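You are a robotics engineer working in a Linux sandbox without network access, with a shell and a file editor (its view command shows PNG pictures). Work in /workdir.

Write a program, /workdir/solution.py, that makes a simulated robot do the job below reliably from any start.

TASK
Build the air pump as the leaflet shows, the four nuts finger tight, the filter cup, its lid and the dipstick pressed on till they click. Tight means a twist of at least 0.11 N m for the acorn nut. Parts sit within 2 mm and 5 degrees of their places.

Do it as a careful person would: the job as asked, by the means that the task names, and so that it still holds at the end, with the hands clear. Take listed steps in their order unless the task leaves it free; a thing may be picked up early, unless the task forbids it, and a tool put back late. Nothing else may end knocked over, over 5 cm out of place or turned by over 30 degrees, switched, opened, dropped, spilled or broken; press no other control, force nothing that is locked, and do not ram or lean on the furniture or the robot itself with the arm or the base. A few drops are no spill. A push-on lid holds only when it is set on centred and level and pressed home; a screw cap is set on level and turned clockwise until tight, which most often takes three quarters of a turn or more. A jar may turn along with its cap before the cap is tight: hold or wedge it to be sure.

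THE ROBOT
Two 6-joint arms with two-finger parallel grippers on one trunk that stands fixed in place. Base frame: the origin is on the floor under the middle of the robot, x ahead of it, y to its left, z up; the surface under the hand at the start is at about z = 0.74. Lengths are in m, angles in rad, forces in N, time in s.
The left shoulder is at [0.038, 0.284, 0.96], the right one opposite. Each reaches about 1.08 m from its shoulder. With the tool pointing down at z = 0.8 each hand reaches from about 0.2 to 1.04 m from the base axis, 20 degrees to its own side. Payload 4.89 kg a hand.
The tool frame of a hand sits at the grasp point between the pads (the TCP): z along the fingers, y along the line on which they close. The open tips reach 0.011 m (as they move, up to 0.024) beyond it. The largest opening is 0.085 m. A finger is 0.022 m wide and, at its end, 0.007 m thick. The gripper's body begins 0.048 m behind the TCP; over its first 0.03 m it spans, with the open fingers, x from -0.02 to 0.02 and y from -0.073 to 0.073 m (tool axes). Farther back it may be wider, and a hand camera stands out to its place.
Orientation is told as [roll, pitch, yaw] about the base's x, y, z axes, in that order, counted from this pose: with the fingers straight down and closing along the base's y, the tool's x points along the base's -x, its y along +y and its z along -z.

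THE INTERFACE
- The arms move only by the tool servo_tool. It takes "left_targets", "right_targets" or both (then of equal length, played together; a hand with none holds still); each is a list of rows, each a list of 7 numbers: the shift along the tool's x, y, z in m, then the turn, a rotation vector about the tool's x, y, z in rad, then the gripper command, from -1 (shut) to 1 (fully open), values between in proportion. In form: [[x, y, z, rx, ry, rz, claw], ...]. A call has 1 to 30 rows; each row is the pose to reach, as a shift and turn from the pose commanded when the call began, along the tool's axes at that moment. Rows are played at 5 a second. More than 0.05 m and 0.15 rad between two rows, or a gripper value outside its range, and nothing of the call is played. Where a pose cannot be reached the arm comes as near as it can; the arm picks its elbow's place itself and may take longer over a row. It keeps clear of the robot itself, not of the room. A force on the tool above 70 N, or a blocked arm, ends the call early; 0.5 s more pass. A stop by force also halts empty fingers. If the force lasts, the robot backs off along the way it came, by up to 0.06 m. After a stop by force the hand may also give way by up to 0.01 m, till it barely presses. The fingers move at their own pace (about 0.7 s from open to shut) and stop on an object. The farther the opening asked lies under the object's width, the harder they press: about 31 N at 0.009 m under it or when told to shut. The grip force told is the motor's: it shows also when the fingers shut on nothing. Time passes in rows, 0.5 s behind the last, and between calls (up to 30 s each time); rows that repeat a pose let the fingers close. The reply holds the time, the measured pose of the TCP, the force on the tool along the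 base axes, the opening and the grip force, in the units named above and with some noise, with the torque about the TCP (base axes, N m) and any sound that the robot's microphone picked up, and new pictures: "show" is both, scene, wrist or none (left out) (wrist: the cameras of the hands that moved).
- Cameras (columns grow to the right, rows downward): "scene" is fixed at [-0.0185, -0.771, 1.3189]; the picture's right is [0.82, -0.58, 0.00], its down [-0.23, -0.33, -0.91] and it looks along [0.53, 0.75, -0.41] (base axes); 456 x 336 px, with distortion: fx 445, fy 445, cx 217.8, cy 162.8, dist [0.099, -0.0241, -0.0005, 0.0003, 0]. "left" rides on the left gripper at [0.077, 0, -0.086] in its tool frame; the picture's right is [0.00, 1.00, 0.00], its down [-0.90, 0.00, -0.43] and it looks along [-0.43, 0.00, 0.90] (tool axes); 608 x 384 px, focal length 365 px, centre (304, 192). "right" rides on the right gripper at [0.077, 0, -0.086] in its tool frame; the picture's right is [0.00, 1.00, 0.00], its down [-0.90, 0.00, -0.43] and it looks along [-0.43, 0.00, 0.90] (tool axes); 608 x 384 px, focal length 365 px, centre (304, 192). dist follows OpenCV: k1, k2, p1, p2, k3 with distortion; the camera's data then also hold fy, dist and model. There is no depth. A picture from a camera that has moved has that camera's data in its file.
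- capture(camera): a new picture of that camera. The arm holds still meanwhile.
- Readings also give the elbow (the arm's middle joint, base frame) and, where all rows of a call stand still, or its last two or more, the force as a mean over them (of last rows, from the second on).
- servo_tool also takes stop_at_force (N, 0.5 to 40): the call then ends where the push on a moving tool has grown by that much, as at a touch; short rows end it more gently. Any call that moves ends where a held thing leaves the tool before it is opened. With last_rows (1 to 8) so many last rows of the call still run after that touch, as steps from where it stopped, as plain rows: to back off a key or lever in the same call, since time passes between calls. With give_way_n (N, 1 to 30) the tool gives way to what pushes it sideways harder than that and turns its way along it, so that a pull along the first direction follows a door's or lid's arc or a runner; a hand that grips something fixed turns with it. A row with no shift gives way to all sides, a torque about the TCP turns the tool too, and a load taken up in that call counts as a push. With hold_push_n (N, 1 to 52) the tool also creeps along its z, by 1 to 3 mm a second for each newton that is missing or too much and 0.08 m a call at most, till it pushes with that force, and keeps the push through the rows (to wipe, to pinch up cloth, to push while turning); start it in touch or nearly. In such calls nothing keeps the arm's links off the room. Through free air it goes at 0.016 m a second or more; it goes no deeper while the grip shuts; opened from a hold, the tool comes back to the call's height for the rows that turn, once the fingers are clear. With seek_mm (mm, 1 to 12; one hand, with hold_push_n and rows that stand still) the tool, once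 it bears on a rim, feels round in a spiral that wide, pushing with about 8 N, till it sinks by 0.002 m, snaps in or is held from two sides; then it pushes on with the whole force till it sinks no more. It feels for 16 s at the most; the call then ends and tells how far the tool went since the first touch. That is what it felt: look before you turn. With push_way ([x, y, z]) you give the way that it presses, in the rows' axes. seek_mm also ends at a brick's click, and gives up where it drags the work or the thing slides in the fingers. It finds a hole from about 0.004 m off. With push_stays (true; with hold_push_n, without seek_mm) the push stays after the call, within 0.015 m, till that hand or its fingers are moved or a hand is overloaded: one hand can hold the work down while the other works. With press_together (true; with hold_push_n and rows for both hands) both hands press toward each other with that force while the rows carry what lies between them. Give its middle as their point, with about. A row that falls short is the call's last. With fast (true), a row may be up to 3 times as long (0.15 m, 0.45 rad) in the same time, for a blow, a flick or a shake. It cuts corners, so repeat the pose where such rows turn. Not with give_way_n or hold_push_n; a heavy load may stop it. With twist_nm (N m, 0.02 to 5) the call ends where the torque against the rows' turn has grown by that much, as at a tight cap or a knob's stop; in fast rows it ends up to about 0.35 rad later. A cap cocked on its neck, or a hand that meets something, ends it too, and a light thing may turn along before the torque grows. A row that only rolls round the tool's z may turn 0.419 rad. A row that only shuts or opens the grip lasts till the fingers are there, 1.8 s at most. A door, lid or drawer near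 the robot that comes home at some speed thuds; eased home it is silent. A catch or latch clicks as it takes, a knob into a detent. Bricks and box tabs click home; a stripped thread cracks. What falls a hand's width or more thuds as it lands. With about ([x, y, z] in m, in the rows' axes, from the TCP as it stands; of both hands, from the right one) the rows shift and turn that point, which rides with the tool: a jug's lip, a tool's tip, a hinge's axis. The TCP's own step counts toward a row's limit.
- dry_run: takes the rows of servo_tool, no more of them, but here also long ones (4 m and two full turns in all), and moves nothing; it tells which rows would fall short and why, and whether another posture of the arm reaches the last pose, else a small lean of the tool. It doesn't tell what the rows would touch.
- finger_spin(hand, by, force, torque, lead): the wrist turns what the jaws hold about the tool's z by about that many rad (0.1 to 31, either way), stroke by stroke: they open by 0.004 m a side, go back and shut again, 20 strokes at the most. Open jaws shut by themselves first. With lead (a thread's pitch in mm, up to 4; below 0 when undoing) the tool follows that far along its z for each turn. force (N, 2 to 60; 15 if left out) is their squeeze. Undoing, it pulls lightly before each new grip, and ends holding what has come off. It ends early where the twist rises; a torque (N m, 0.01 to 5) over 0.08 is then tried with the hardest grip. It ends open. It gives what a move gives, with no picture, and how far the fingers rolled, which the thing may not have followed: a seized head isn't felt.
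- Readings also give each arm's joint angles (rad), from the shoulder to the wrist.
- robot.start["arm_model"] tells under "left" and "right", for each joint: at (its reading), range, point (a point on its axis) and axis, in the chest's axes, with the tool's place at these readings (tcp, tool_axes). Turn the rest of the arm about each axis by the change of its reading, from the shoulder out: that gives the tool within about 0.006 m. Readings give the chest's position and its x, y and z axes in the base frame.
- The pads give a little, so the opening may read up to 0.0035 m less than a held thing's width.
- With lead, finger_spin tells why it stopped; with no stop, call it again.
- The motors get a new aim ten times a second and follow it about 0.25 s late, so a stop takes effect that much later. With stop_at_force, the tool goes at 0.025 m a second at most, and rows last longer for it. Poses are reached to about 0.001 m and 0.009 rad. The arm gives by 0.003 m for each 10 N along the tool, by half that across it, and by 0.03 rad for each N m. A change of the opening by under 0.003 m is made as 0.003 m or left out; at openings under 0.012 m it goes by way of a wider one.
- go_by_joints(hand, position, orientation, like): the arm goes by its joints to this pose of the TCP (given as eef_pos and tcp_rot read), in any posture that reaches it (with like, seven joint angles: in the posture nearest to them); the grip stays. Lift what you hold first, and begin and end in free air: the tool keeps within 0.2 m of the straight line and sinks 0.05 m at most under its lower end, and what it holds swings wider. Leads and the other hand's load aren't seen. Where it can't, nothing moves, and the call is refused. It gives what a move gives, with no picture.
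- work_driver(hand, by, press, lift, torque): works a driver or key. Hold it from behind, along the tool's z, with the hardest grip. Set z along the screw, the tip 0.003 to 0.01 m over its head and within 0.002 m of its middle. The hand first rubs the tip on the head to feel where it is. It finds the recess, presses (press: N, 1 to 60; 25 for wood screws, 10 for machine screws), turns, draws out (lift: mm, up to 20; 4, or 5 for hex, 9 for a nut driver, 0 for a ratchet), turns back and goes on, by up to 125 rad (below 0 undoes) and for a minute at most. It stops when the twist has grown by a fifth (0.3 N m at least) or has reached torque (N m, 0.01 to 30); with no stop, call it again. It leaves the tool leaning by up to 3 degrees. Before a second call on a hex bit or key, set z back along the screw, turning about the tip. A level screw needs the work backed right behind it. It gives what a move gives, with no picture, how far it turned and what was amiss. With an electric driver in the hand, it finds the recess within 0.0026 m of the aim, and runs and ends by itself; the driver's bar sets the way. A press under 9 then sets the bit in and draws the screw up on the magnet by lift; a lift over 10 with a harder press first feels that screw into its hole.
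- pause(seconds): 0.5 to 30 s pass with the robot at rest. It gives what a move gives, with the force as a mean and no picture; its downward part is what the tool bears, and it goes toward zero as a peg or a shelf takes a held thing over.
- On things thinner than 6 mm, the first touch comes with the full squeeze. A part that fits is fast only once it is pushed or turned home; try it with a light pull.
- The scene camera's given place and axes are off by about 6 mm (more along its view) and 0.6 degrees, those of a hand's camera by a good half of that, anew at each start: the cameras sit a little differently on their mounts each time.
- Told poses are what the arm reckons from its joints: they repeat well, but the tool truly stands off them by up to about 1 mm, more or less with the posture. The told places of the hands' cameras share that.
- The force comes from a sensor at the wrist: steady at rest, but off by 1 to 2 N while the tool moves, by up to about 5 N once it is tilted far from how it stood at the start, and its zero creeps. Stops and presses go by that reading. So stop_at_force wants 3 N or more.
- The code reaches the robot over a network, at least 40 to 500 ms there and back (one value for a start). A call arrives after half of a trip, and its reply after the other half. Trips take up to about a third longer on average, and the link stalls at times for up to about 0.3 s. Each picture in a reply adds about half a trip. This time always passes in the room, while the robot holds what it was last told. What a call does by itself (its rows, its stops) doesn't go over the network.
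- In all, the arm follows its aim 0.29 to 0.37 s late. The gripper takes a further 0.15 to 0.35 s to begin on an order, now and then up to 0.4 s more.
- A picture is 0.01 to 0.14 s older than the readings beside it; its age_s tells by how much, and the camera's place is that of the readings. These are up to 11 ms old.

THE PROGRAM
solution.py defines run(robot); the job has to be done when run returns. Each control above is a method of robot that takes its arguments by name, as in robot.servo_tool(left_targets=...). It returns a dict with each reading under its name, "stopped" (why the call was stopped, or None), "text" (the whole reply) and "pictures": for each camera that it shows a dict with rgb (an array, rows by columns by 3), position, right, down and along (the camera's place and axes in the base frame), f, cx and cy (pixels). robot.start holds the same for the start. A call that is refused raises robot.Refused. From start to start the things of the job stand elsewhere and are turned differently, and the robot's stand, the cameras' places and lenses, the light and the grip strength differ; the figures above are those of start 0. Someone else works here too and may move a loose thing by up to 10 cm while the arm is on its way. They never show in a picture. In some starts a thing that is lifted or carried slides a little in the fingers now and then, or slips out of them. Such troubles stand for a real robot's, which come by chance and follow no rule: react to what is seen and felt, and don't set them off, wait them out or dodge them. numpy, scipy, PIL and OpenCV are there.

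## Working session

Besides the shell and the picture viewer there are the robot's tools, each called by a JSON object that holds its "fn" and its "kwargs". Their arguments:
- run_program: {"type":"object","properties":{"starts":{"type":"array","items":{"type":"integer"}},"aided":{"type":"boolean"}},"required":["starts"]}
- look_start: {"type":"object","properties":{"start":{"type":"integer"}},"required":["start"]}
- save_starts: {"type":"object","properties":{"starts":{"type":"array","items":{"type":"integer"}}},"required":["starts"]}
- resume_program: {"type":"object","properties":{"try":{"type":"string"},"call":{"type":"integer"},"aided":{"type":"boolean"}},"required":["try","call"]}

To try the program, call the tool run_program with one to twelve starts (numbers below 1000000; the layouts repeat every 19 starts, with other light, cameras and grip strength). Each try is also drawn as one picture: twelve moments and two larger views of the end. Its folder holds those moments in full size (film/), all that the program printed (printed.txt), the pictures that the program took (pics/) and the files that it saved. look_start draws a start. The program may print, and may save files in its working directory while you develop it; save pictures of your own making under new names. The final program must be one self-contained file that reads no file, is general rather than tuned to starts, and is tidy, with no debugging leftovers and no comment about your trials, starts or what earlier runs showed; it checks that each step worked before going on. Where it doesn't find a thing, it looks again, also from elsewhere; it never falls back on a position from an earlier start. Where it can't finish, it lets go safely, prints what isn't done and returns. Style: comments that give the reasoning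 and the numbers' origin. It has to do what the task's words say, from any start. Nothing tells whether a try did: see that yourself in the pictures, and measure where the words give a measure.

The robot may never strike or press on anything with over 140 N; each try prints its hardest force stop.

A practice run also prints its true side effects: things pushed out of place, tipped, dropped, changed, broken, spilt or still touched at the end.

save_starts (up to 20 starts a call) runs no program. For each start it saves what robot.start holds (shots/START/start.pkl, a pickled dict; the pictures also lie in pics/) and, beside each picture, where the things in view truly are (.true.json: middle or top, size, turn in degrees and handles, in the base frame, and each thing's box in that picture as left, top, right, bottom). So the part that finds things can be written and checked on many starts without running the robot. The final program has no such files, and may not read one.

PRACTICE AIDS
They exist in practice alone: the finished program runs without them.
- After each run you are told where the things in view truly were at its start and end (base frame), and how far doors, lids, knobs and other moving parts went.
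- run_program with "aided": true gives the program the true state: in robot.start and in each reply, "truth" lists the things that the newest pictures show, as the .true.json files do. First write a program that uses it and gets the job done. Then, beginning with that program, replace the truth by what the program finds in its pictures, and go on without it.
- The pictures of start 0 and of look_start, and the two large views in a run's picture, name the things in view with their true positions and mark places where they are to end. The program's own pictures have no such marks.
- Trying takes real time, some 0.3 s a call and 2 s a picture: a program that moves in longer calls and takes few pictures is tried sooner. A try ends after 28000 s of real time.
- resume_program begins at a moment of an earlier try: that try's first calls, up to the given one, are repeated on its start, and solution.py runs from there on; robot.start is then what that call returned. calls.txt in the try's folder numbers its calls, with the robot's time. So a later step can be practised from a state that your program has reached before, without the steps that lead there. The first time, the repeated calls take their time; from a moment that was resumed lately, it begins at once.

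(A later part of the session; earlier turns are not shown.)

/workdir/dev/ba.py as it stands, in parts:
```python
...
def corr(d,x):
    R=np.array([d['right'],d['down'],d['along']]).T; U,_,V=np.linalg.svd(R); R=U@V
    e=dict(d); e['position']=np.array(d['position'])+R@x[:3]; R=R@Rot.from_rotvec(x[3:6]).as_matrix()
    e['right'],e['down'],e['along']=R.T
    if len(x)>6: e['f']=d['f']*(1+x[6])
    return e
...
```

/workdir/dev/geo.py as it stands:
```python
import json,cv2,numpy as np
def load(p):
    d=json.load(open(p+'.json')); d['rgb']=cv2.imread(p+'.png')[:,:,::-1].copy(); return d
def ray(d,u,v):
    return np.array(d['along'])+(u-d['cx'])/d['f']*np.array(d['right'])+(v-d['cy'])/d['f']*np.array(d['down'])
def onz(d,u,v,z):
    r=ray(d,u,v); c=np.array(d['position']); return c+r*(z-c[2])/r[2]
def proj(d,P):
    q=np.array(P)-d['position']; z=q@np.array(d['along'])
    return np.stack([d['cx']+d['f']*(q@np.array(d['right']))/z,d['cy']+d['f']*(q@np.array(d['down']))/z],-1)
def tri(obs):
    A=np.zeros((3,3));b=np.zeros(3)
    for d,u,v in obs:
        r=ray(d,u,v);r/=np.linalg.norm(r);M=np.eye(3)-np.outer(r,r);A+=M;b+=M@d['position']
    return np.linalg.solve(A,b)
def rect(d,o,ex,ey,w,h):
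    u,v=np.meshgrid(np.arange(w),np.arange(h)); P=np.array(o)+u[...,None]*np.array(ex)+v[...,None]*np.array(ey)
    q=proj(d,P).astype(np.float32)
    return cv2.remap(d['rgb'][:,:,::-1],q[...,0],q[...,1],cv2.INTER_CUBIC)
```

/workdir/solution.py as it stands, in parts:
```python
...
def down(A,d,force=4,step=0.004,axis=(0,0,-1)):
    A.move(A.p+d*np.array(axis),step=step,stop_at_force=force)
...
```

{"fn": "resume_program", "kwargs": {"try": "010_start0", "call": 249, "aided": true}}

```text
start 0: the program ran to its end; ended at 599 s after 63 calls; force stops 2, the hardest at 80 N; side effects: none; picture: runs/012_start0/film.png
truly, at the start (base frame, m): base gasket middle [0.583, 0.282, 0.762], turned -86.0 degrees; copper gasket middle [0.479, 0.388, 0.762], turned -87.0 degrees; head gasket middle [0.568, 0.389, 0.762], turned -83.0 degrees; valve plate middle [0.501, 0.28, 0.765], turned -90.0 degrees; finned cylinder middle [0.364, 0.103, 0.77], turned -92.0 degrees; intake valve middle [0.638, -0.217, 0.748], turned 170.0 degrees; outlet valve middle [0.432, 0.087, 0.748], turned 65.0 degrees; cylinder head middle [0.373, 0.382, 0.756], turned -108.0 degrees; stud washer middle [0.585, -0.065, 0.76], turned -90.0 degrees; stud washer middle [0.585, -0.115, 0.76], turned -90.0 degrees; stud washer middle [0.585, -0.165, 0.76], turned -90.0 degrees; stud washer middle [0.585, -0.215, 0.76], turned -90.0 degrees; filter element middle [0.553, -0.35, 0.751], turned 110.0 degrees; acorn nut middle [0.46, 0.045, 0.747], turned -16.0 degrees; acorn nut middle [0.538, 0.183, 0.747], turned 19.0 degrees; acorn nut middle [0.623, -0.317, 0.747], turned -53.0 degrees
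truly, at the end (base frame, m): base gasket middle [0.54, 0.08, 0.826], turned -90.0 degrees; copper gasket middle [0.541, 0.08, 0.887], turned -90.0 degrees; head gasket middle [0.54, 0.08, 0.897], turned -90.0 degrees; valve plate middle [0.54, 0.079, 0.892], turned -90.0 degrees; finned cylinder middle [0.54, 0.08, 0.856], turned -90.0 degrees; outlet valve middle [0.401, 0.167, 0.748], turned 66.0 degrees; cylinder head middle [0.54, 0.071, 0.914], turned -90.0 degrees; acorn nut middle [0.46, 0.045, 0.747], turned -16.0 degrees; acorn nut middle [0.538, 0.183, 0.747], turned 19.0 degrees; acorn nut middle [0.467, -0.058, 0.747], turned 95.0 degrees; filter lid middle [0.528, -0.029, 0.754], turned -174.0 degrees; oil dipstick middle [0.412, -0.037, 0.75], turned 64.0 degrees; pump leaflet middle [0.802, 0.315, 0.873], turned -95.0 degrees; gear leaflet middle [0.776, -0.14, 0.873], turned 90.0 degrees
grip t 512.4 [0.4682, -0.1896, 0.7649] F [-0.3, -0.1, 0.3] T [0.02, -0.06, 0.02] gap 0.0428 30.8  {}
over     filter cup [0.539, 0.084, 0.965] -149.0 0
down t 524.0 [0.54, 0.0839, 0.9536] F [1.1, 0.0, 0.8] T [-0.11, -0.13, 0.01] gap 0.0428 30.2 ): the force on the tool changed by as much as {}
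press8 t 527.1 [0.5406, 0.0836, 0.9495] F [1.7, -2.4, 7.7] T [-0.04, 0.02, 0.02] gap 0.0428 30.6  {}
[]
press16 t 530.1 [0.5406, 0.0837, 0.9493] F [0.7, -3.3, 15.6] T [-0.07, 0.06, 0.02] gap 0.0428 30.6  {}
[]
press30 t 533.1 [0.5407, 0.084, 0.946] F [1.1, -2.2, 29.3] T [-0.2, 0.27, 0.08] gap 0.0428 30.9  {'heard': 'snap'}
['heard: snap']
grip t 546.9 [0.5527, -0.3499, 0.7636] F [-0.7, 0.1, 0.5] T [-0.02, -0.11, 0.01] gap 0.03 18.5  {}
over     filter element [0.539, 0.085, 0.98] -160.0 0
down t 557.3 [0.5396, 0.0839, 0.9665] F [-0.5, 0.4, 1.3] T [-0.03, -0.11, 0.01] gap 0.03 18.6 ): the force on the tool changed by as much as {}
down     filter element [0.539, 0.084, 0.954] -160.0 0
after     filter element [0.541, 0.085, 0.944] -160.0 0
grip t 570.9 [0.5347, -0.0231, 0.82] F [-1.8, -1.9, -0.5] T [0.09, -0.23, 0.0] gap 0.0 23.0  {'stops so far': '2, the hardest at 80 N'}
down t 579.2 [0.5409, 0.0844, 0.9808] F [-0.4, 0.8, 1.3] T [-0.11, -0.09, 0.0] gap 0.0 23.0 : the force on the tool changed by as much as  {'stops so far': '2, the hardest at 80 N'}
press8 t 582.3 [0.5409, 0.0844, 0.9807] F [-1.5, -0.5, 9.0] T [-0.18, -0.09, -0.02] gap 0.0 23.1  {'stops so far': '2, the hardest at 80 N'}
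['stops so far: 2, the hardest at 80 N']
press16 t 585.3 [0.541, 0.0846, 0.9806] F [-3.9, -3.2, 16.9] T [-0.29, 0.05, -0.03] gap 0.0 23.1  {'stops so far': '2, the hardest at 80 N'}
['stops so far: 2, the hardest at 80 N']
press30 t 588.3 [0.541, 0.0847, 0.9805] F [-5.8, -4.7, 31.1] T [-0.45, 0.12, -0.03] gap 0.0 23.0  {'stops so far': '2, the hardest at 80 N'}
['stops so far: 2, the hardest at 80 N']
dip     oil dipstick [0.412, -0.037, 0.75] 64.0 90
dip     oil dipstick [0.412, -0.037, 0.75] 64.0 90
```

```bash
cd /workdir
cat > /tmp/t.py <<'EOF'
import sys,glob; sys.path.insert(0,'dev')
from ba import *
def L(f):
    d=load(f); d=corr(d,np.zeros(6)); d['cx']-=.5; d['cy']-=.5; return d
def R(d,c,ex,ey,s=0.0002,w=440,h=260):
    ex=np.array(ex,float);ey=np.array(ey,float)
    im=rect(d,np.array(c)-ex*s*w/2-ey*s*h/2,ex*s,ey*s,w,h)
    im=(255*(im/255.)**0.7).astype(np.uint8)
    k=int(round(0.01/s))
    for u in range(w//2%k,w,k):
        for v in range(h//2%k,h,k): cv2.circle(im,(u,v),1,(255,0,255),-1)
    return im
def top(d,c,yaw,**k):
    a=np.radians(yaw); return R(d,c,[np.cos(a),np.sin(a),0],[np.sin(a),-np.cos(a),0],**k)
def face(d,c,**k):
    v=np.array(c)-d['position']; v/=np.linalg.norm(v); ex=np.cross(v,[0,0,1]); ex/=np.linalg.norm(ex); print('elev',np.degrees(np.arcsin(-v[2])).round(1),np.linalg.norm(np.array(c)-d['position']).round(3)); return R(d,c,ex,np.cross(v,ex),**k)
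F=sorted(glob.glob('runs/012_start0/pics/*right.png'))
g=lambda r,n:L(f'runs/{r}_start0/pics/{n}_right')
ims=[top(L(F[-1][:-4]),(.412,-.037,.75),-26),top(g('004','038'),(.467,-.058,.747),5,s=.0001),face(g('011','302'),(.468,-.19,.749)),face(g('004','036'),(.553,-.35,.751)),
 face(g('004','041'),(.528,-.029,.754)),face(g('004','034'),(.638,-.217,.748),s=.0001),face(g('004','034'),(.585,-.165,.76),s=.0001),face(g('004','036'),(.585,-.275,.785),s=.0004)]
cv2.imwrite('v/a.png',np.vstack([np.hstack(ims[:4]),np.hstack(ims[4:])]))
EOF
python3 /tmp/t.py
```

```text
elev 60.1 0.153
elev 54.8 0.181
elev 39.3 0.2
elev 36.4 0.233
elev 44.5 0.18
elev 49.1 0.151
```

View /workdir/v/a.png

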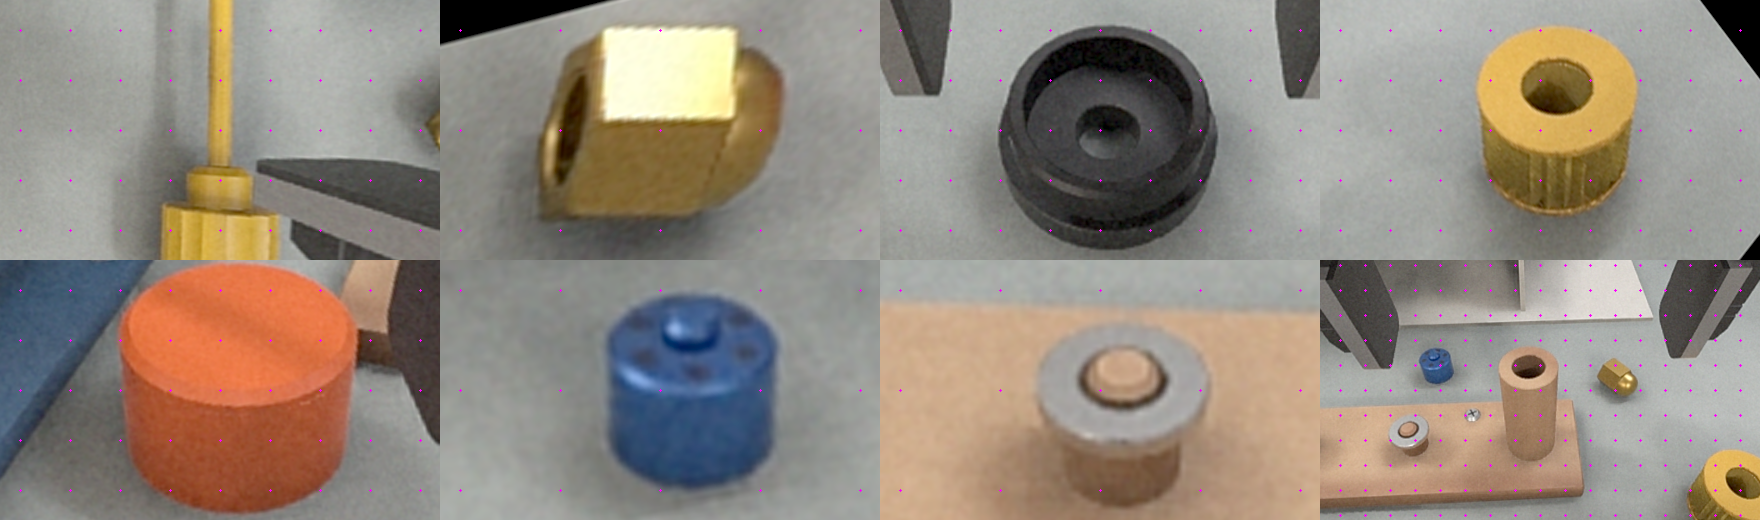

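```bash
cd /workdir
python3 - <<'EOF'
import pickle,numpy as np
from scipy.spatial.transform import Rotation as Rot
np.set_printoptions(precision=2,suppress=True,linewidth=200)
R0=np.diag([-1.,1,-1])
for h in('left','right'):
    o=[]
    for i in range(19):
        s=pickle.load(open(f'shots/{i}/start.pkl','rb')); p=s['pictures'][h]
        R=Rot.from_euler('xyz',s[h+'_tcp_rot']).as_matrix()@R0
        C=np.array([p['right'],p['down'],p['along']]).T
        a=np.radians(25.45); N=np.array([[0,1,0],[-np.cos(a),0,-np.sin(a)],[-np.sin(a),0,np.cos(a)]]).T
        o.append(np.r_[R.T@(np.array(p['position'])-s[h+'_eef_pos']),Rot.from_matrix(N.T@R.T@C).as_rotvec()]*1e3)
    print(h,np.mean(o,0),np.std(o,0))
print(type(p['position']),p['rgb'].dtype)
EOF
```

```text
left [ 76.8    0.09 -86.87  -0.48  -0.48   0.01] [0.37 0.44 0.26 1.18 1.31 0.95]
right [ 76.78   0.07 -86.58  -0.47  -0.36  -0.29] [0.34 0.31 0.19 1.17 1.09 0.75]
<class 'numpy.ndarray'> uint8
```

```bash
mkdir -p /workdir/src; cd /workdir; cat > src/a_geometry.py <<'EOF'
"""Builds the air pump of the leaflet with two arms and their hand cameras.

The program measures the pump and its own camera mounts, surveys the bench, and then takes the
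leaflet's steps in order. Each part is found, looked at closely, gripped, looked at again in the
fingers, set in by feel and checked in a last picture. Lengths are in m, angles in rad, forces in N.
Sizes of parts, bench fittings and gripper were measured in calibrated hand-camera pictures.
"""
import itertools

import cv2
import numpy as np
from scipy.spatial.transform import Rotation

MM = 0.001
DEG = np.pi / 180
UP = np.array([0.0, 0.0, 1.0])
DOWNWARD = np.diag([-1.0, 1.0, -1.0])      # the tool's axes at roll = pitch = yaw = 0


class Failed(Exception):
    """A step cannot be done; the message tells why."""


class Mishap(Exception):
    """A move met something or the part left the fingers; the step may be tried again."""


# ---------------------------------------------------------------------------------------------
# Geometry. A pose is a 4 x 4 matrix.
# ---------------------------------------------------------------------------------------------
def pose(position=(0, 0, 0), axes=None):
    result = np.eye(4)
    result[:3, 3] = position
    if axes is not None:
        result[:3, :3] = axes
    return result


def turn(x=0.0, y=0.0, z=0.0):
    """The rotation matrix of a rotation vector."""
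    return cv2.Rodrigues(np.array([x, y, z], float))[0]


def rotation_vector(axes):
    return Rotation.from_matrix(axes).as_rotvec()


def inverse(frame):
    return pose(-frame[:3, :3].T @ frame[:3, 3], frame[:3, :3].T)


def apply(frame, points):
    return np.asarray(points, float) @ frame[:3, :3].T + frame[:3, 3]


def shifted(frame, shift):
    return pose(frame[:3, 3] + shift, frame[:3, :3])


def backed(frame, distance):
    """A tool pose drawn back along its fingers."""
    return shifted(frame, -distance * frame[:3, 2])


def unit(vector):
    return vector / (np.linalg.norm(vector, axis=-1, keepdims=True) + 1e-12)


def heading(angle):
    return np.array([np.cos(angle), np.sin(angle), 0.0])


def bearing(vector):
    return np.arctan2(vector[1], vector[0])


def wrap(angle, period=2 * np.pi):
    return (angle + period / 2) % period - period / 2


def angle_between(a, b):
    return np.arccos(np.clip(unit(a) @ unit(b), -1, 1))


def tool_axes(side, lean=0.0):
    """Fingers down, the camera toward the bearing `side`, the hand leaning that way by `lean`."""
    return turn(z=side + np.pi) @ turn(y=-lean) @ DOWNWARD


class Solids:
    """Boxes with rounded upright edges (a full rounding makes a cylinder) to keep clear of."""

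    def __init__(self, items):
        self.into = np.array([inverse(frame) for frame, _, _ in items])
        self.middle = np.array([frame[:3, 3] for frame, _, _ in items])
        self.half = np.array([half for _, half, _ in items], float)
        self.rounding = np.array([rounding for _, _, rounding in items], float)

    def distances(self, points, which=slice(None)):
        """Signed distances, solids by points."""
        into, half, rounding = self.into[which], self.half[which], self.rounding[which, None]
        local = np.abs(points @ into[:, :3, :3].transpose(0, 2, 1) + into[:, None, :3, 3])
        x, y, z = (local - half[:, None]).transpose(2, 0, 1)
        x, y = x + rounding, y + rounding
        side = np.hypot(np.maximum(x, 0), np.maximum(y, 0)) + np.minimum(np.maximum(x, y), 0) - rounding
        return np.hypot(np.maximum(side, 0), np.maximum(z, 0)) + np.minimum(np.maximum(side, z), 0)

    def clearance(self, balls):
        """The least gap to a set of balls (x, y, z, radius), told exactly up to 3 cm."""
        middle = balls[:, :3].mean(0, keepdims=True)
        extent = (np.linalg.norm(balls[:, :3] - middle, axis=1) + balls[:, 3]).max()
        near = np.flatnonzero(self.distances(middle)[:, 0] < extent + 0.03)
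        if not len(near):
            return 0.03
        return min(0.03, (self.distances(balls[:, :3], near) - balls[:, 3]).min())

    def hide(self, eye, points):
        """Which of the points lie behind a solid; the last 6 mm before a point are not tested."""
        points = np.atleast_2d(points)
        ends = points + 6 * MM * unit(eye - points)
        samples = ends[:, None] + (eye - ends)[:, None] * np.linspace(0, 1, 40)[:, None] ** 1.5
        return (self.distances(samples.reshape(-1, 3)).min(0).reshape(len(points), -1) < 0).any(1)


def block(frame, x, y, z, rounding=0.0):
    """A solid given by its ranges in mm along the axes of `frame`."""
    low, high = np.array([x, y, z], float).T * MM
    return frame @ pose((low + high) / 2), (high - low) / 2, rounding * MM


def post(frame, x, y, radius, z):
    return block(frame, (x - radius, x + radius), (y - radius, y + radius), z, radius)


def box_balls(x, y, z, spacing, radius):
    """Balls over the surface of a box that is given by its ranges; everything in mm."""
    ticks = [np.linspace(low, high, int(np.ceil((high - low) / spacing)) + 1) for low, high in (x, y, z)]
    grid = np.stack(np.meshgrid(*ticks, indexing="ij"), -1)
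    shell = np.ones(grid.shape[:3], bool)
    shell[1:-1, 1:-1, 1:-1] = False
    return np.c_[grid[shell], np.full(shell.sum(), radius)] * MM


def rod_balls(start, end, radius, count):
    return np.c_[np.linspace(start, end, count), np.full(count, radius)]


def moved_balls(frame, balls):
    return np.c_[apply(frame, balls[:, :3]), balls[:, 3]]


EOF
cat > src/b_arm.py <<'EOF'
# ---------------------------------------------------------------------------------------------
# The arms
# ---------------------------------------------------------------------------------------------
OPEN = 0.085
# Link lengths of robot.start["arm_model"]: upper arm, forearm, the wrist's side offset, the link
# between the wrist joints, and from the last of them to the TCP.
UPPER_ARM, FOREARM, WRIST_OFFSET, WRIST_LINK, TOOL_LENGTH = 0.425, 0.392, 0.134, 0.1, 0.242
# The joint ranges, less a margin that also keeps the elbow and the wrist from lying straight.
JOINT_LOW = np.array([-1.9, -1.2, 0.25, -1.0, 0.4, -2.97])
JOINT_HIGH = np.array([1.9, 1.9, 2.75, 4.6, 2.7, 2.97])
# The hand camera's nominal place in the tool frame; its columns are right, down and along.
CAMERA_MOUNT = pose((0.0768, 0, -0.0866), turn(y=-25.45 * DEG) @ turn(z=90 * DEG))


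def tip_reach(gap):
    """How far the finger tips stand beyond the TCP: each swings on a link 57.5 mm long."""
    return np.sqrt(0.0575 ** 2 - (gap / 2 - 0.0057) ** 2) - 0.033


def gripper_balls(gap):
    """The hand in the tool frame, in groups. The radii are the safety margins."""
    g, tip = gap / MM / 2, tip_reach(gap) / MM
    finger = np.vstack([box_balls((-11, 11), (g, g + 7.5), (tip - 38, tip), 7.6, 0.3),
                        box_balls((-8, 8), (g + 14, g + 14), (tip - 38, tip - 7), 8, 1)])
    links = np.vstack([box_balls((-19, 19), (g, g + 22), (tip - 42, tip - 42), 13, 3),
                       box_balls((-19, 19), (g + 33, g + 33), (tip - 52, tip - 52), 10, 4),
                       box_balls((-19, 19), (47 + 0.6 * g,) * 2, (-60, -60), 10, 5),
                       box_balls((-19, 19), (60 + 0.25 * g,) * 2, (-95, -75), 10, 5)])
    mirror = np.array([1, -1, 1, 1])
    body = np.vstack([box_balls((-20, 20), (-40, 40), (-85, -63), 14, 6),
                      box_balls((-54, -35), (-18, 18), (-119, -84), 12, 7),     # the box opposite the camera
                      box_balls((66, 98), (-22, 22), (-114, -84), 12, 7),       # the camera
                      rod_balls((0.04, 0, -0.125), (0.07, 0, -0.11), 0.02, 3),  # its bracket
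                      rod_balls((0, 0, -0.12), (0, 0, -0.26), 0.047, 7)])
    return [np.vstack([finger, finger * mirror]), np.vstack([links, links * mirror]), body]


class Arm:
    """One arm: its kinematics, its commanded pose and its moves."""

    def __init__(self, robot, name):
        self.robot, self.name = robot, name
        self.side = 1 if name == "left" else -1
        # The left arm is the right one's mirror image, so one set of formulas serves both.
        self.mirror = np.diag([1.0, -self.side, 1.0, 1.0])
        shoulder = np.add(robot.start["chest position"], robot.start["arm_model"][name]["point"][0])
        self.shoulder = apply(self.mirror, shoulder)
        self.reply = robot.start
        self.aim = self.measured
        self.opening = self.gap
        self.sureness = 0              # free moves since the commanded pose was last unknown
        self.load = None               # balls round the held part, in the tool frame
        self.sounds = []

    def reading(self, what):
        return self.reply[f"{self.name}_{what}"]

    @property
    def measured(self):
        axes = Rotation.from_euler("xyz", self.reading("tcp_rot")).as_matrix() @ DOWNWARD
        return pose(self.reading("eef_pos"), axes)

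    @property
    def gap(self):
        return self.reading("finger_gap")

    def joints(self, tool):
        """The six joint angles for a tool pose, elbow up, or None where it is out of reach."""
        tool = self.mirror @ tool @ self.mirror
        x, z = tool[:3, 0], tool[:3, 2]
        wrist = tool[:3, 3] - TOOL_LENGTH * z - self.shoulder
        if np.hypot(*wrist[:2]) < WRIST_OFFSET + 0.08:
            return None
        pan = bearing(wrist) - np.arcsin(WRIST_OFFSET / np.hypot(*wrist[:2]))
        out, across = heading(pan), heading(pan + np.pi / 2)
        pitch = np.arctan2(-z @ out, -z[2])
        link = np.cos(pitch) * out - np.sin(pitch) * UP
        far, high = (wrist - WRIST_LINK * link) @ out, (wrist - WRIST_LINK * link)[2]
        bend = (far ** 2 + high ** 2 - UPPER_ARM ** 2 - FOREARM ** 2) / (2 * UPPER_ARM * FOREARM)
        if abs(bend) >= 1:
            return None
        elbow = np.arccos(bend)
        lift = np.arctan2(far, high) - np.arctan2(FOREARM * np.sin(elbow), UPPER_ARM + FOREARM * bend)
        angles = np.array([pan, lift, elbow, lift + elbow - pitch, np.arccos(np.clip(z @ across, -1, 1)),
                           np.arctan2(-np.cross(z, link) @ x, -link @ x)])
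        return angles if (angles > JOINT_LOW).all() and (angles < JOINT_HIGH).all() else None

    def forward(self, angles):
        """The tool pose at these joint angles, and balls round the forearm and the wrist."""
        pan, lift, elbow, tilt, swing, roll = angles
        out, across = heading(pan), heading(pan + np.pi / 2)
        pitch = lift + elbow - tilt
        link = np.cos(pitch) * out - np.sin(pitch) * UP
        z = np.cos(swing) * across - np.sin(swing) * (np.sin(pitch) * out + np.cos(pitch) * UP)
        x = -np.cos(roll) * link - np.sin(roll) * np.cross(z, link)
        bend = self.shoulder + UPPER_ARM * (np.sin(lift) * out + np.cos(lift) * UP)
        end = bend + FOREARM * (np.sin(lift + elbow) * out + np.cos(lift + elbow) * UP)
        first = end + WRIST_OFFSET * across
        second = first + WRIST_LINK * link
        tool = pose(second + TOOL_LENGTH * z, np.c_[x, np.cross(z, x), z])
        balls = np.vstack([rod_balls(bend, end, 0.06, 8), rod_balls(end - 0.02 * across, first, 0.06, 5),
                           rod_balls(first - 0.02 * link, second, 0.055, 4)])
        return self.mirror @ tool @ self.mirror, moved_balls(self.mirror, balls)

    def clearance(self, tool, hand, solids):
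        """The least gap of the hand (groups of balls) and the arm to the solids; -1 if out of reach."""
        angles = self.joints(tool)
        if angles is None:
            return -1.0
        links = self.forward(angles)[1]
        # The hand must not fold back onto its own forearm either.
        body = apply(tool, [(0, 0, 0), (0, 0, -0.08), (0.08, 0, -0.1)])
        least = np.linalg.norm(body[:, None] - links[:10, :3], axis=2).min() - 0.125
        for balls in [moved_balls(tool, group) for group in hand] + [links]:
            least = min(least, solids.clearance(balls))
            if least < -0.01:
                break
        return least

    def strain(self, tool):
        """How awkward a reachable pose is: 0 with a level wrist and a well bent elbow."""
        _, lift, elbow, tilt, swing, roll = self.joints(tool)
        return ((lift + elbow - tilt) ** 2 + 0.5 * (swing - np.pi / 2) ** 2 + 0.03 * roll ** 2
                + 2 * max(0.0, 0.8 - elbow) + max(0.0, elbow - 2.4))

    def path(self, goal, solids):
        """Free poses from here to the goal: straight if that is clear, else up, across and down."""
        hand = gripper_balls(self.opening) + ([] if self.load is None else [self.load])
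        start = self.aim
        if self.joints(start) is None or self.joints(goal) is None:
            return None

        def across(a, b):
            first, last = self.joints(a), self.joints(b)
            if first is None or last is None:
                return [a, b]
            count = int(max(np.abs(last - first) / (0.03, 0.04, 0.05, 0.08, 0.08, 0.12))) + 2
            return [self.forward(angles)[0] for angles in np.linspace(first, last, count)]

        def raised(tool, height, along):
            rise = max(0.0, height - tool[2, 3])
            return backed(tool, rise / max(0.5, -tool[2, 2])) if along else shifted(tool, rise * UP)

        def free(poses):
            # Near its two ends a path may be as tight as they are; between them it keeps 12 mm,
            # which covers the corners that the lagging arm cuts.
            for tool in poses[len(poses) // 2:] + poses[:len(poses) // 2]:
                wanted = min(0.012, *(room - 0.002 + 0.1 * np.linalg.norm(tool[:3, 3] - end[:3, 3])
                                      for end, room in ends))
                if self.clearance(tool, hand, solids) < wanted:
                    return False
            return True

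        ends = [(end, self.clearance(end, hand, solids)) for end in (start, goal)]
        low = min(start[2, 3], goal[2, 3])
        for height in low + np.array([0, 0.04, 0.08, 0.13, 0.18, 0.24, 0.3, 0.36]):
            for out_along, in_along in itertools.product((False, True), repeat=2):
                a, b = raised(start, height, out_along), raised(goal, height, in_along)
                legs = [line(start, a, 0.02), across(a, b), line(b, goal, 0.02)]
                if free(sum(legs, [])):
                    return legs
        return None

    def travel(self, goal, solids):
        """Goes to a pose through free air."""
        legs = self.path(goal, solids)
        if legs is None:
            raise Mishap(f"the {self.name} hand has no free way")
        rows = [self.aim]
        for leg in legs:
            for before, tool in zip(leg, leg[1:]):
                if not small_step(rows[-1], tool):
                    rows.append(before)
            if not np.allclose(rows[-1], leg[-1]):
                rows.append(leg[-1])
        self.move(*rows[1:], goal)

    def play(self, poses, **options):
        """Plays up to 30 poses as one call and keeps track of the commanded pose."""
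        back = inverse(self.aim)
        claw = float(np.clip(2 * self.opening / OPEN - 1, -1, 1))
        rows = [[*map(float, (back @ tool)[:3, 3]), *map(float, rotation_vector((back @ tool)[:3, :3])), claw]
                for tool in poses]
        self.note(self.robot.servo_tool(**{self.name + "_targets": rows}, **options))
        if not self.reply["stopped"]:
            self.aim = poses[-1]
            return False
        # After a stop the commanded pose lies on the rows' line, as far along as the tool got.
        passed = [tool for a, b in zip([self.aim] + poses, poses) for tool in line(a, b, 0.2 * MM, 0.002)]
        here = self.measured
        self.aim = min(passed, key=lambda tool: np.linalg.norm(tool[:3, 3] - here[:3, 3])
                       + 0.01 * np.linalg.norm(tool[:3, :3] - here[:3, :3]))
        return True

    def note(self, reply):
        self.reply = reply
        if reply.get("heard"):
            self.sounds.append(str(reply["heard"]))

    def move(self, *poses, step=0.04):
        """Straight moves that are to meet nothing."""
        rows = [tool for a, b in zip((self.aim,) + poses, poses) for tool in line(a, b, step)[1:]]
        for first in range(0, len(rows), 30):
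            if self.play(rows[first:first + 30]):
                self.sureness = 0
                raise Mishap(f"the {self.name} hand was stopped: {self.reply['stopped']}")
        self.anchor()

    def anchor(self):
        """Ties the commanded pose to the readings; for free air only, where the arm is not bent.

        The arm comes to rest on a grid of about 1 mm and 9 mrad, so one reading is a poor guess of
        the commanded pose. The readings are averaged, the more the longer nothing has upset it.
        """
        error = inverse(self.aim) @ self.measured
        if np.linalg.norm(error[:3, 3]) > 2.5 * MM or np.linalg.norm(rotation_vector(error[:3, :3])) > 0.02:
            self.sureness = 0
        self.sureness += 1
        self.aim = self.aim @ pose(error[:3, 3] * max(0.25, 1 / self.sureness),
                                   turn(*rotation_vector(error[:3, :3]) * max(0.1, 1 / self.sureness)))

    def settle(self, goal, within=0.5 * MM):
        """Goes to a pose close by, and tries up to three times for the nearest point of the grid."""
        self.move(goal)
        for _ in range(3):
            error = goal[:3, 3] - self.measured[:3, 3]
            if np.hypot(*error[:2]) < within and abs(error[2]) < 2 * within:
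                break
            self.play([shifted(self.aim, 0.8 * error)])

    def feel(self, shift, force, step=4 * MM):
        """Moves in a straight line till the push has grown by `force`; tells whether it did."""
        rows = line(self.aim, shifted(self.aim, shift), step)[1:]
        return any(self.play(rows[first:first + 30], stop_at_force=force) for first in range(0, len(rows), 30))

    def grip(self, opening):
        self.opening = float(np.clip(opening, 0, OPEN))
        self.play([self.aim])

    def hold_still(self):
        self.play([self.aim] * 2)


def line(a, b, step, swing=0.14):
    """Poses from a to b, both included, no more than `step` and `swing` apart."""
    shift, rotation = b[:3, 3] - a[:3, 3], rotation_vector(a[:3, :3].T @ b[:3, :3])
    count = max(1, int(np.ceil(max(np.linalg.norm(shift) / step, np.linalg.norm(rotation) / swing))))
    return [pose(a[:3, 3] + share * shift, a[:3, :3] @ turn(*share * rotation))
            for share in np.linspace(0, 1, count + 1)]


def small_step(a, b):
    return len(line(a, b, 0.04)) == 2


EOF
cat > dev/collect0.py <<'EOF'
import pickle
def bench_solids(P):
    return [block(P,(-600,900),(-1500,1500),(-50,0)),block(P,(-50,70),(-58,58),(0,100)),block(P,(-30,30),(-42,42),(0,197)),post(P,-53,0,11,(0,62)),
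      block(P,(130,330),(-440,0),(0,200)),block(P,(165,330),(-440,0),(0,275)),block(P@pose((.12,0,0),turn(y=28*DEG)),(0,100),(0,480),(0,320)),block(P,(130,400),(-1100,-560),(0,280)),
      post(P,45,-355,11,(0,68)),block(P,(-250,-50),(-200,480),(0,62))]
def look(A,t,d,S,avoid=(),tilts=(0,15,30,45),want=0):
    c=[]
    for side in np.arange(0,360,30)*DEG:
        for tl in tilts:
            R=tool_axes(side,tl*DEG-25.45*DEG); C=pose(axes=R)@CAMERA_MOUNT
            v=C[:3,:3]@unit(np.array([0,-0.1,1.])); eye=t-d*v; T=pose(eye-C[:3,3],R)
            if A.joints(T) is None: continue
            c.append((abs(tl-want)*DEG*2+A.strain(T)+sum(3*max(0,np.cos(side-a)) for a in avoid)+0.1*np.abs(A.joints(T)-A.joints(A.aim))[5],side,T,eye))
    for _,side,T,eye in sorted(c,key=lambda x:x[0]):
        if A.clearance(T,gripper_balls(A.opening),S)>0.01 and A.path(T,S):
            A.travel(T,S); A.hold_still(); return side
def run(robot):
    L,R=Arm(robot,'left'),Arm(robot,'right')
    w=[t['centre'] for t in robot.start['truth'] if 'washer' in t['name']]
    w=max(w,key=lambda c:c[1]); o=np.array([w[0]-.045,w[1]+.145,.74])
    if len([t for t in robot.start['truth'] if 'washer' in t['name']])==3: o[1]+=.05
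    P=pose(o); S=Solids(bench_solids(P)); data=[]; truth={}
    def shot(A,tag):
        r=robot.capture(camera=A.name); data.append(dict(tag=tag,hand=A.name,pic=r['pictures'][A.name],tool=A.measured,gap=A.gap,truth=r['truth'],q=A.reading('joint angles'),mine=A.joints(A.measured)))
        for t in r['truth']: truth[(t['name'],tuple(t['centre']))]=t
    def park(A): A.travel(pose((0.3,0.58*A.side,1.1),tool_axes(np.pi)),S)
    park(R)
    for A in (L,R):
        av=[]
        for k in range(4):
            s=look(A,o+(0,0,0.13),0.26,S,av,want=(15,30,30,30)[k])
            if s is not None: av.append(s); shot(A,'pump')
        for y in ((0.1,0.36) if A is L else (-0.15,-0.4)):
            for x in (-0.13,0.06):
                if look(A,o+(x,y,0),0.36,S) is not None: shot(A,'survey')
        ts=[t for t in truth.values() if (t['centre'][1]>o[1]-0.03)==(A is L) and 'leaflet' not in t['name']]
        n=0
        for t in sorted(ts,key=lambda t:t['centre'][1]):
            if 'washer' in t['name'] and t['centre'][2]>.755:
                n+=1
                if n>1: continue
            if look(A,np.array(t['centre']),0.19,S,want=15) is not None: shot(A,t['name'])
        park(A)
    pickle.dump(dict(data=data,origin=o),open('data.pkl','wb'))
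EOF
cat src/a_geometry.py src/b_arm.py dev/collect0.py > solution.py
```

```text
(no output)
```

{"fn": "run_program", "kwargs": {"starts": [3], "aided": true}}

```text
start 3: the program ran to its end; ended at 157 s after 95 calls; force stops 0; side effects: none; picture: runs/013_start3/film.png
truly, at the start (base frame, m): base gasket middle [0.631, 0.234, 0.762], turned -89.0 degrees; copper gasket middle [0.542, 0.335, 0.762], turned -79.0 degrees; head gasket middle [0.625, 0.335, 0.762], turned -87.0 degrees; valve plate middle [0.554, 0.221, 0.764], turned -95.0 degrees; finned cylinder middle [0.467, 0.021, 0.77], turned -155.0 degrees; intake valve middle [0.484, -0.058, 0.748], turned 44.0 degrees; outlet valve middle [0.475, -0.117, 0.748], turned 56.0 degrees; cylinder head middle [0.418, 0.302, 0.756], turned -112.0 degrees; stud washer middle [0.635, -0.115, 0.76], turned -90.0 degrees; stud washer middle [0.635, -0.165, 0.76], turned -90.0 degrees; stud washer middle [0.635, -0.215, 0.76], turned -90.0 degrees; stud washer middle [0.635, -0.265, 0.76], turned -90.0 degrees; filter element middle [0.582, -0.169, 0.751], turned -69.0 degrees; acorn nut middle [0.588, -0.08, 0.747], turned 90.0 degrees; acorn nut middle [0.6, -0.244, 0.747], turned -8.0 degrees; acorn nut middle [0.569, -0.309, 0.747], turned 83.0 degrees
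truly, at the end (base frame, m): base gasket middle [0.631, 0.234, 0.762], turned -89.0 degrees; copper gasket middle [0.542, 0.335, 0.762], turned -79.0 degrees; head gasket middle [0.625, 0.335, 0.762], turned -87.0 degrees; valve plate middle [0.554, 0.221, 0.764], turned -95.0 degrees; finned cylinder middle [0.467, 0.021, 0.77], turned -155.0 degrees; intake valve middle [0.484, -0.058, 0.748], turned 44.0 degrees; outlet valve middle [0.475, -0.117, 0.748], turned 56.0 degrees; cylinder head middle [0.418, 0.302, 0.756], turned -112.0 degrees; stud washer middle [0.635, -0.115, 0.76], turned -90.0 degrees; stud washer middle [0.635, -0.165, 0.76], turned -90.0 degrees; stud washer middle [0.635, -0.215, 0.76], turned -90.0 degrees; stud washer middle [0.635, -0.265, 0.76], turned -90.0 degrees; filter element middle [0.582, -0.169, 0.751], turned -69.0 degrees; acorn nut middle [0.588, -0.08, 0.747], turned 90.0 degrees; acorn nut middle [0.6, -0.244, 0.747], turned -8.0 degrees; acorn nut middle [0.569, -0.309, 0.747], turned 83.0 degrees
```

```bash
cd /workdir; ls runs/013*/
```

```text
calls.txt
data.pkl
film
film.png
pics
printed.txt
solution.py
```

```bash
cd /workdir; cat src/a_geometry.py src/b_arm.py > /tmp/lib.py; cd /tmp; python3 - <<'EOF'
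from lib import *
import pickle,time,glob,os
np.set_printoptions(precision=2,suppress=True,linewidth=200)
D=pickle.load(open('/workdir/runs/013_start3/data.pkl','rb'))['data']
print(len(D),[d['tag'][:6] for d in D])
for h in('left','right'):
    o=[]
    for d in D:
        if d['hand']!=h: continue
        p=d['pic']; C=pose(p['position'],np.c_[p['right'],p['down'],p['along']])
        E=inverse(d['tool'])@C; o.append(np.r_[E[:3,3],rotation_vector(CAMERA_MOUNT[:3,:3].T@E[:3,:3]),np.delete(d['q'],2)-d['mine']]*1e3)
    print(h,np.mean(o,0),np.std(o,0))
EOF
cd /workdir; head -12 runs/013_start3/calls.txt; ls -l --time-style=full-iso runs/013_start3/pics/*.png | awk '{print $7}' | sed -n '1p;5p;10p;$p'
```

```text
30 ['pump', 'pump', 'pump', 'pump', 'survey', 'survey', 'survey', 'survey', 'finned', 'valve ', 'base g', 'cylind', 'copper', 'head g', 'pump', 'pump', 'pump', 'pump', 'survey', 'survey', 'survey', 'survey', 'acorn ', 'stud w', 'acorn ', 'acorn ', 'filter', 'outlet', 'acorn ', 'intake']
left [ 77.23  -0.1  -86.6   -0.24  -0.18  -0.1   -0.13   0.25   0.3    0.3   -0.07  -0.07] [0.38 0.31 0.14 1.18 0.62 0.52 0.6  0.63 0.71 1.01 0.78 0.91]
right [ 76.87   0.09 -86.55  -0.11   0.31   0.17   0.08   0.18   0.22   0.17   0.42   0.03] [0.26 0.27 0.19 1.16 0.65 0.61 0.59 0.7  0.92 0.93 0.78 0.77]
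1 3.7 s servo_tool
2 6.0 s servo_tool
3 7.3 s servo_tool
4 7.4 s capture
5 11.3 s servo_tool
6 12.5 s servo_tool
7 12.6 s capture
8 16.4 s servo_tool
9 17.6 s servo_tool
10 17.7 s capture
11 24.7 s servo_tool
12 27.9 s servo_tool
00:00:00.000000000
00:00:00.000000000
00:00:00.000000000
00:00:00.000000000
```

```bash
cd /tmp; python3 - <<'EOF'
from lib import *
import pickle,time,glob,os
np.set_printoptions(precision=2,suppress=True,linewidth=200)
D=pickle.load(open('/workdir/runs/013_start3/data.pkl','rb'))['data']
class Rb: start=pickle.load(open('/workdir/shots/3/start.pkl','rb'))
for h in('left','right'):
    A=Arm(Rb,h); o=[];o2=[];o3=[]
    for d in D:
        if d['hand']!=h: continue
        p=d['pic']; C=pose(p['position'],np.c_[p['right'],p['down'],p['along']])@inverse(CAMERA_MOUNT)
        F=A.forward(np.delete(d['q'],2))[0]
        f=lambda X,F=F:np.r_[X[:3,3]-F[:3,3],rotation_vector(X[:3,:3]@F[:3,:3].T)]*1e3
        o.append(f(C)); o2.append(f(d['tool'])); o3.append(f(C,d['tool']))
    print(h,'cam-fk',np.mean(o,0),np.std(o,0)); print(h,'eef-fk',np.mean(o2,0),np.std(o2,0));print(h,'cam-eef',np.mean(o3,0),np.std(o3,0))
import importlib.util
exec(open('/workdir/dev/collect0.py').read())
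S=Solids(bench_solids(pose((.59,.03,.74)))); A=Arm(Rb,'left')
t=time.time(); T=pose((.5,.3,.85),tool_axes(2)); p=A.path(T,S); print(time.time()-t,[len(l) for l in p])
t=time.time(); g=gripper_balls(.03); print(time.time()-t,[len(x) for x in g]); t=time.time(); A.clearance(T,g,S); print(time.time()-t)
EOF
```

```text
left cam-fk [ 0.09 -0.7   0.37 -0.52 -0.17 -0.02] [0.24 0.27 0.26 0.8  0.93 0.81]
left eef-fk [ 0.01 -0.05  0.22  0.04 -0.13 -0.09] [0.2  0.26 0.3  0.81 0.73 0.96]
left cam-eef [ 0.08 -0.65  0.15 -0.56 -0.05  0.06] [0.12 0.16 0.14 0.92 0.85 0.51]
right cam-fk [-0.2  -0.09  0.17 -0.47 -0.16 -0.12] [0.34 0.25 0.35 0.54 0.9  0.65]
right eef-fk [ 0.06  0.1   0.18  0.42 -0.09 -0.05] [0.31 0.27 0.37 0.72 1.07 0.82]
right cam-eef [-0.26 -0.18 -0.01 -0.89 -0.07 -0.07] [0.22 0.14 0.15 0.89 0.59 0.57]
0.02613544464111328 [2, 14, 2]
0.0012123584747314453 [126, 74, 196]
0.00106048583984375
```

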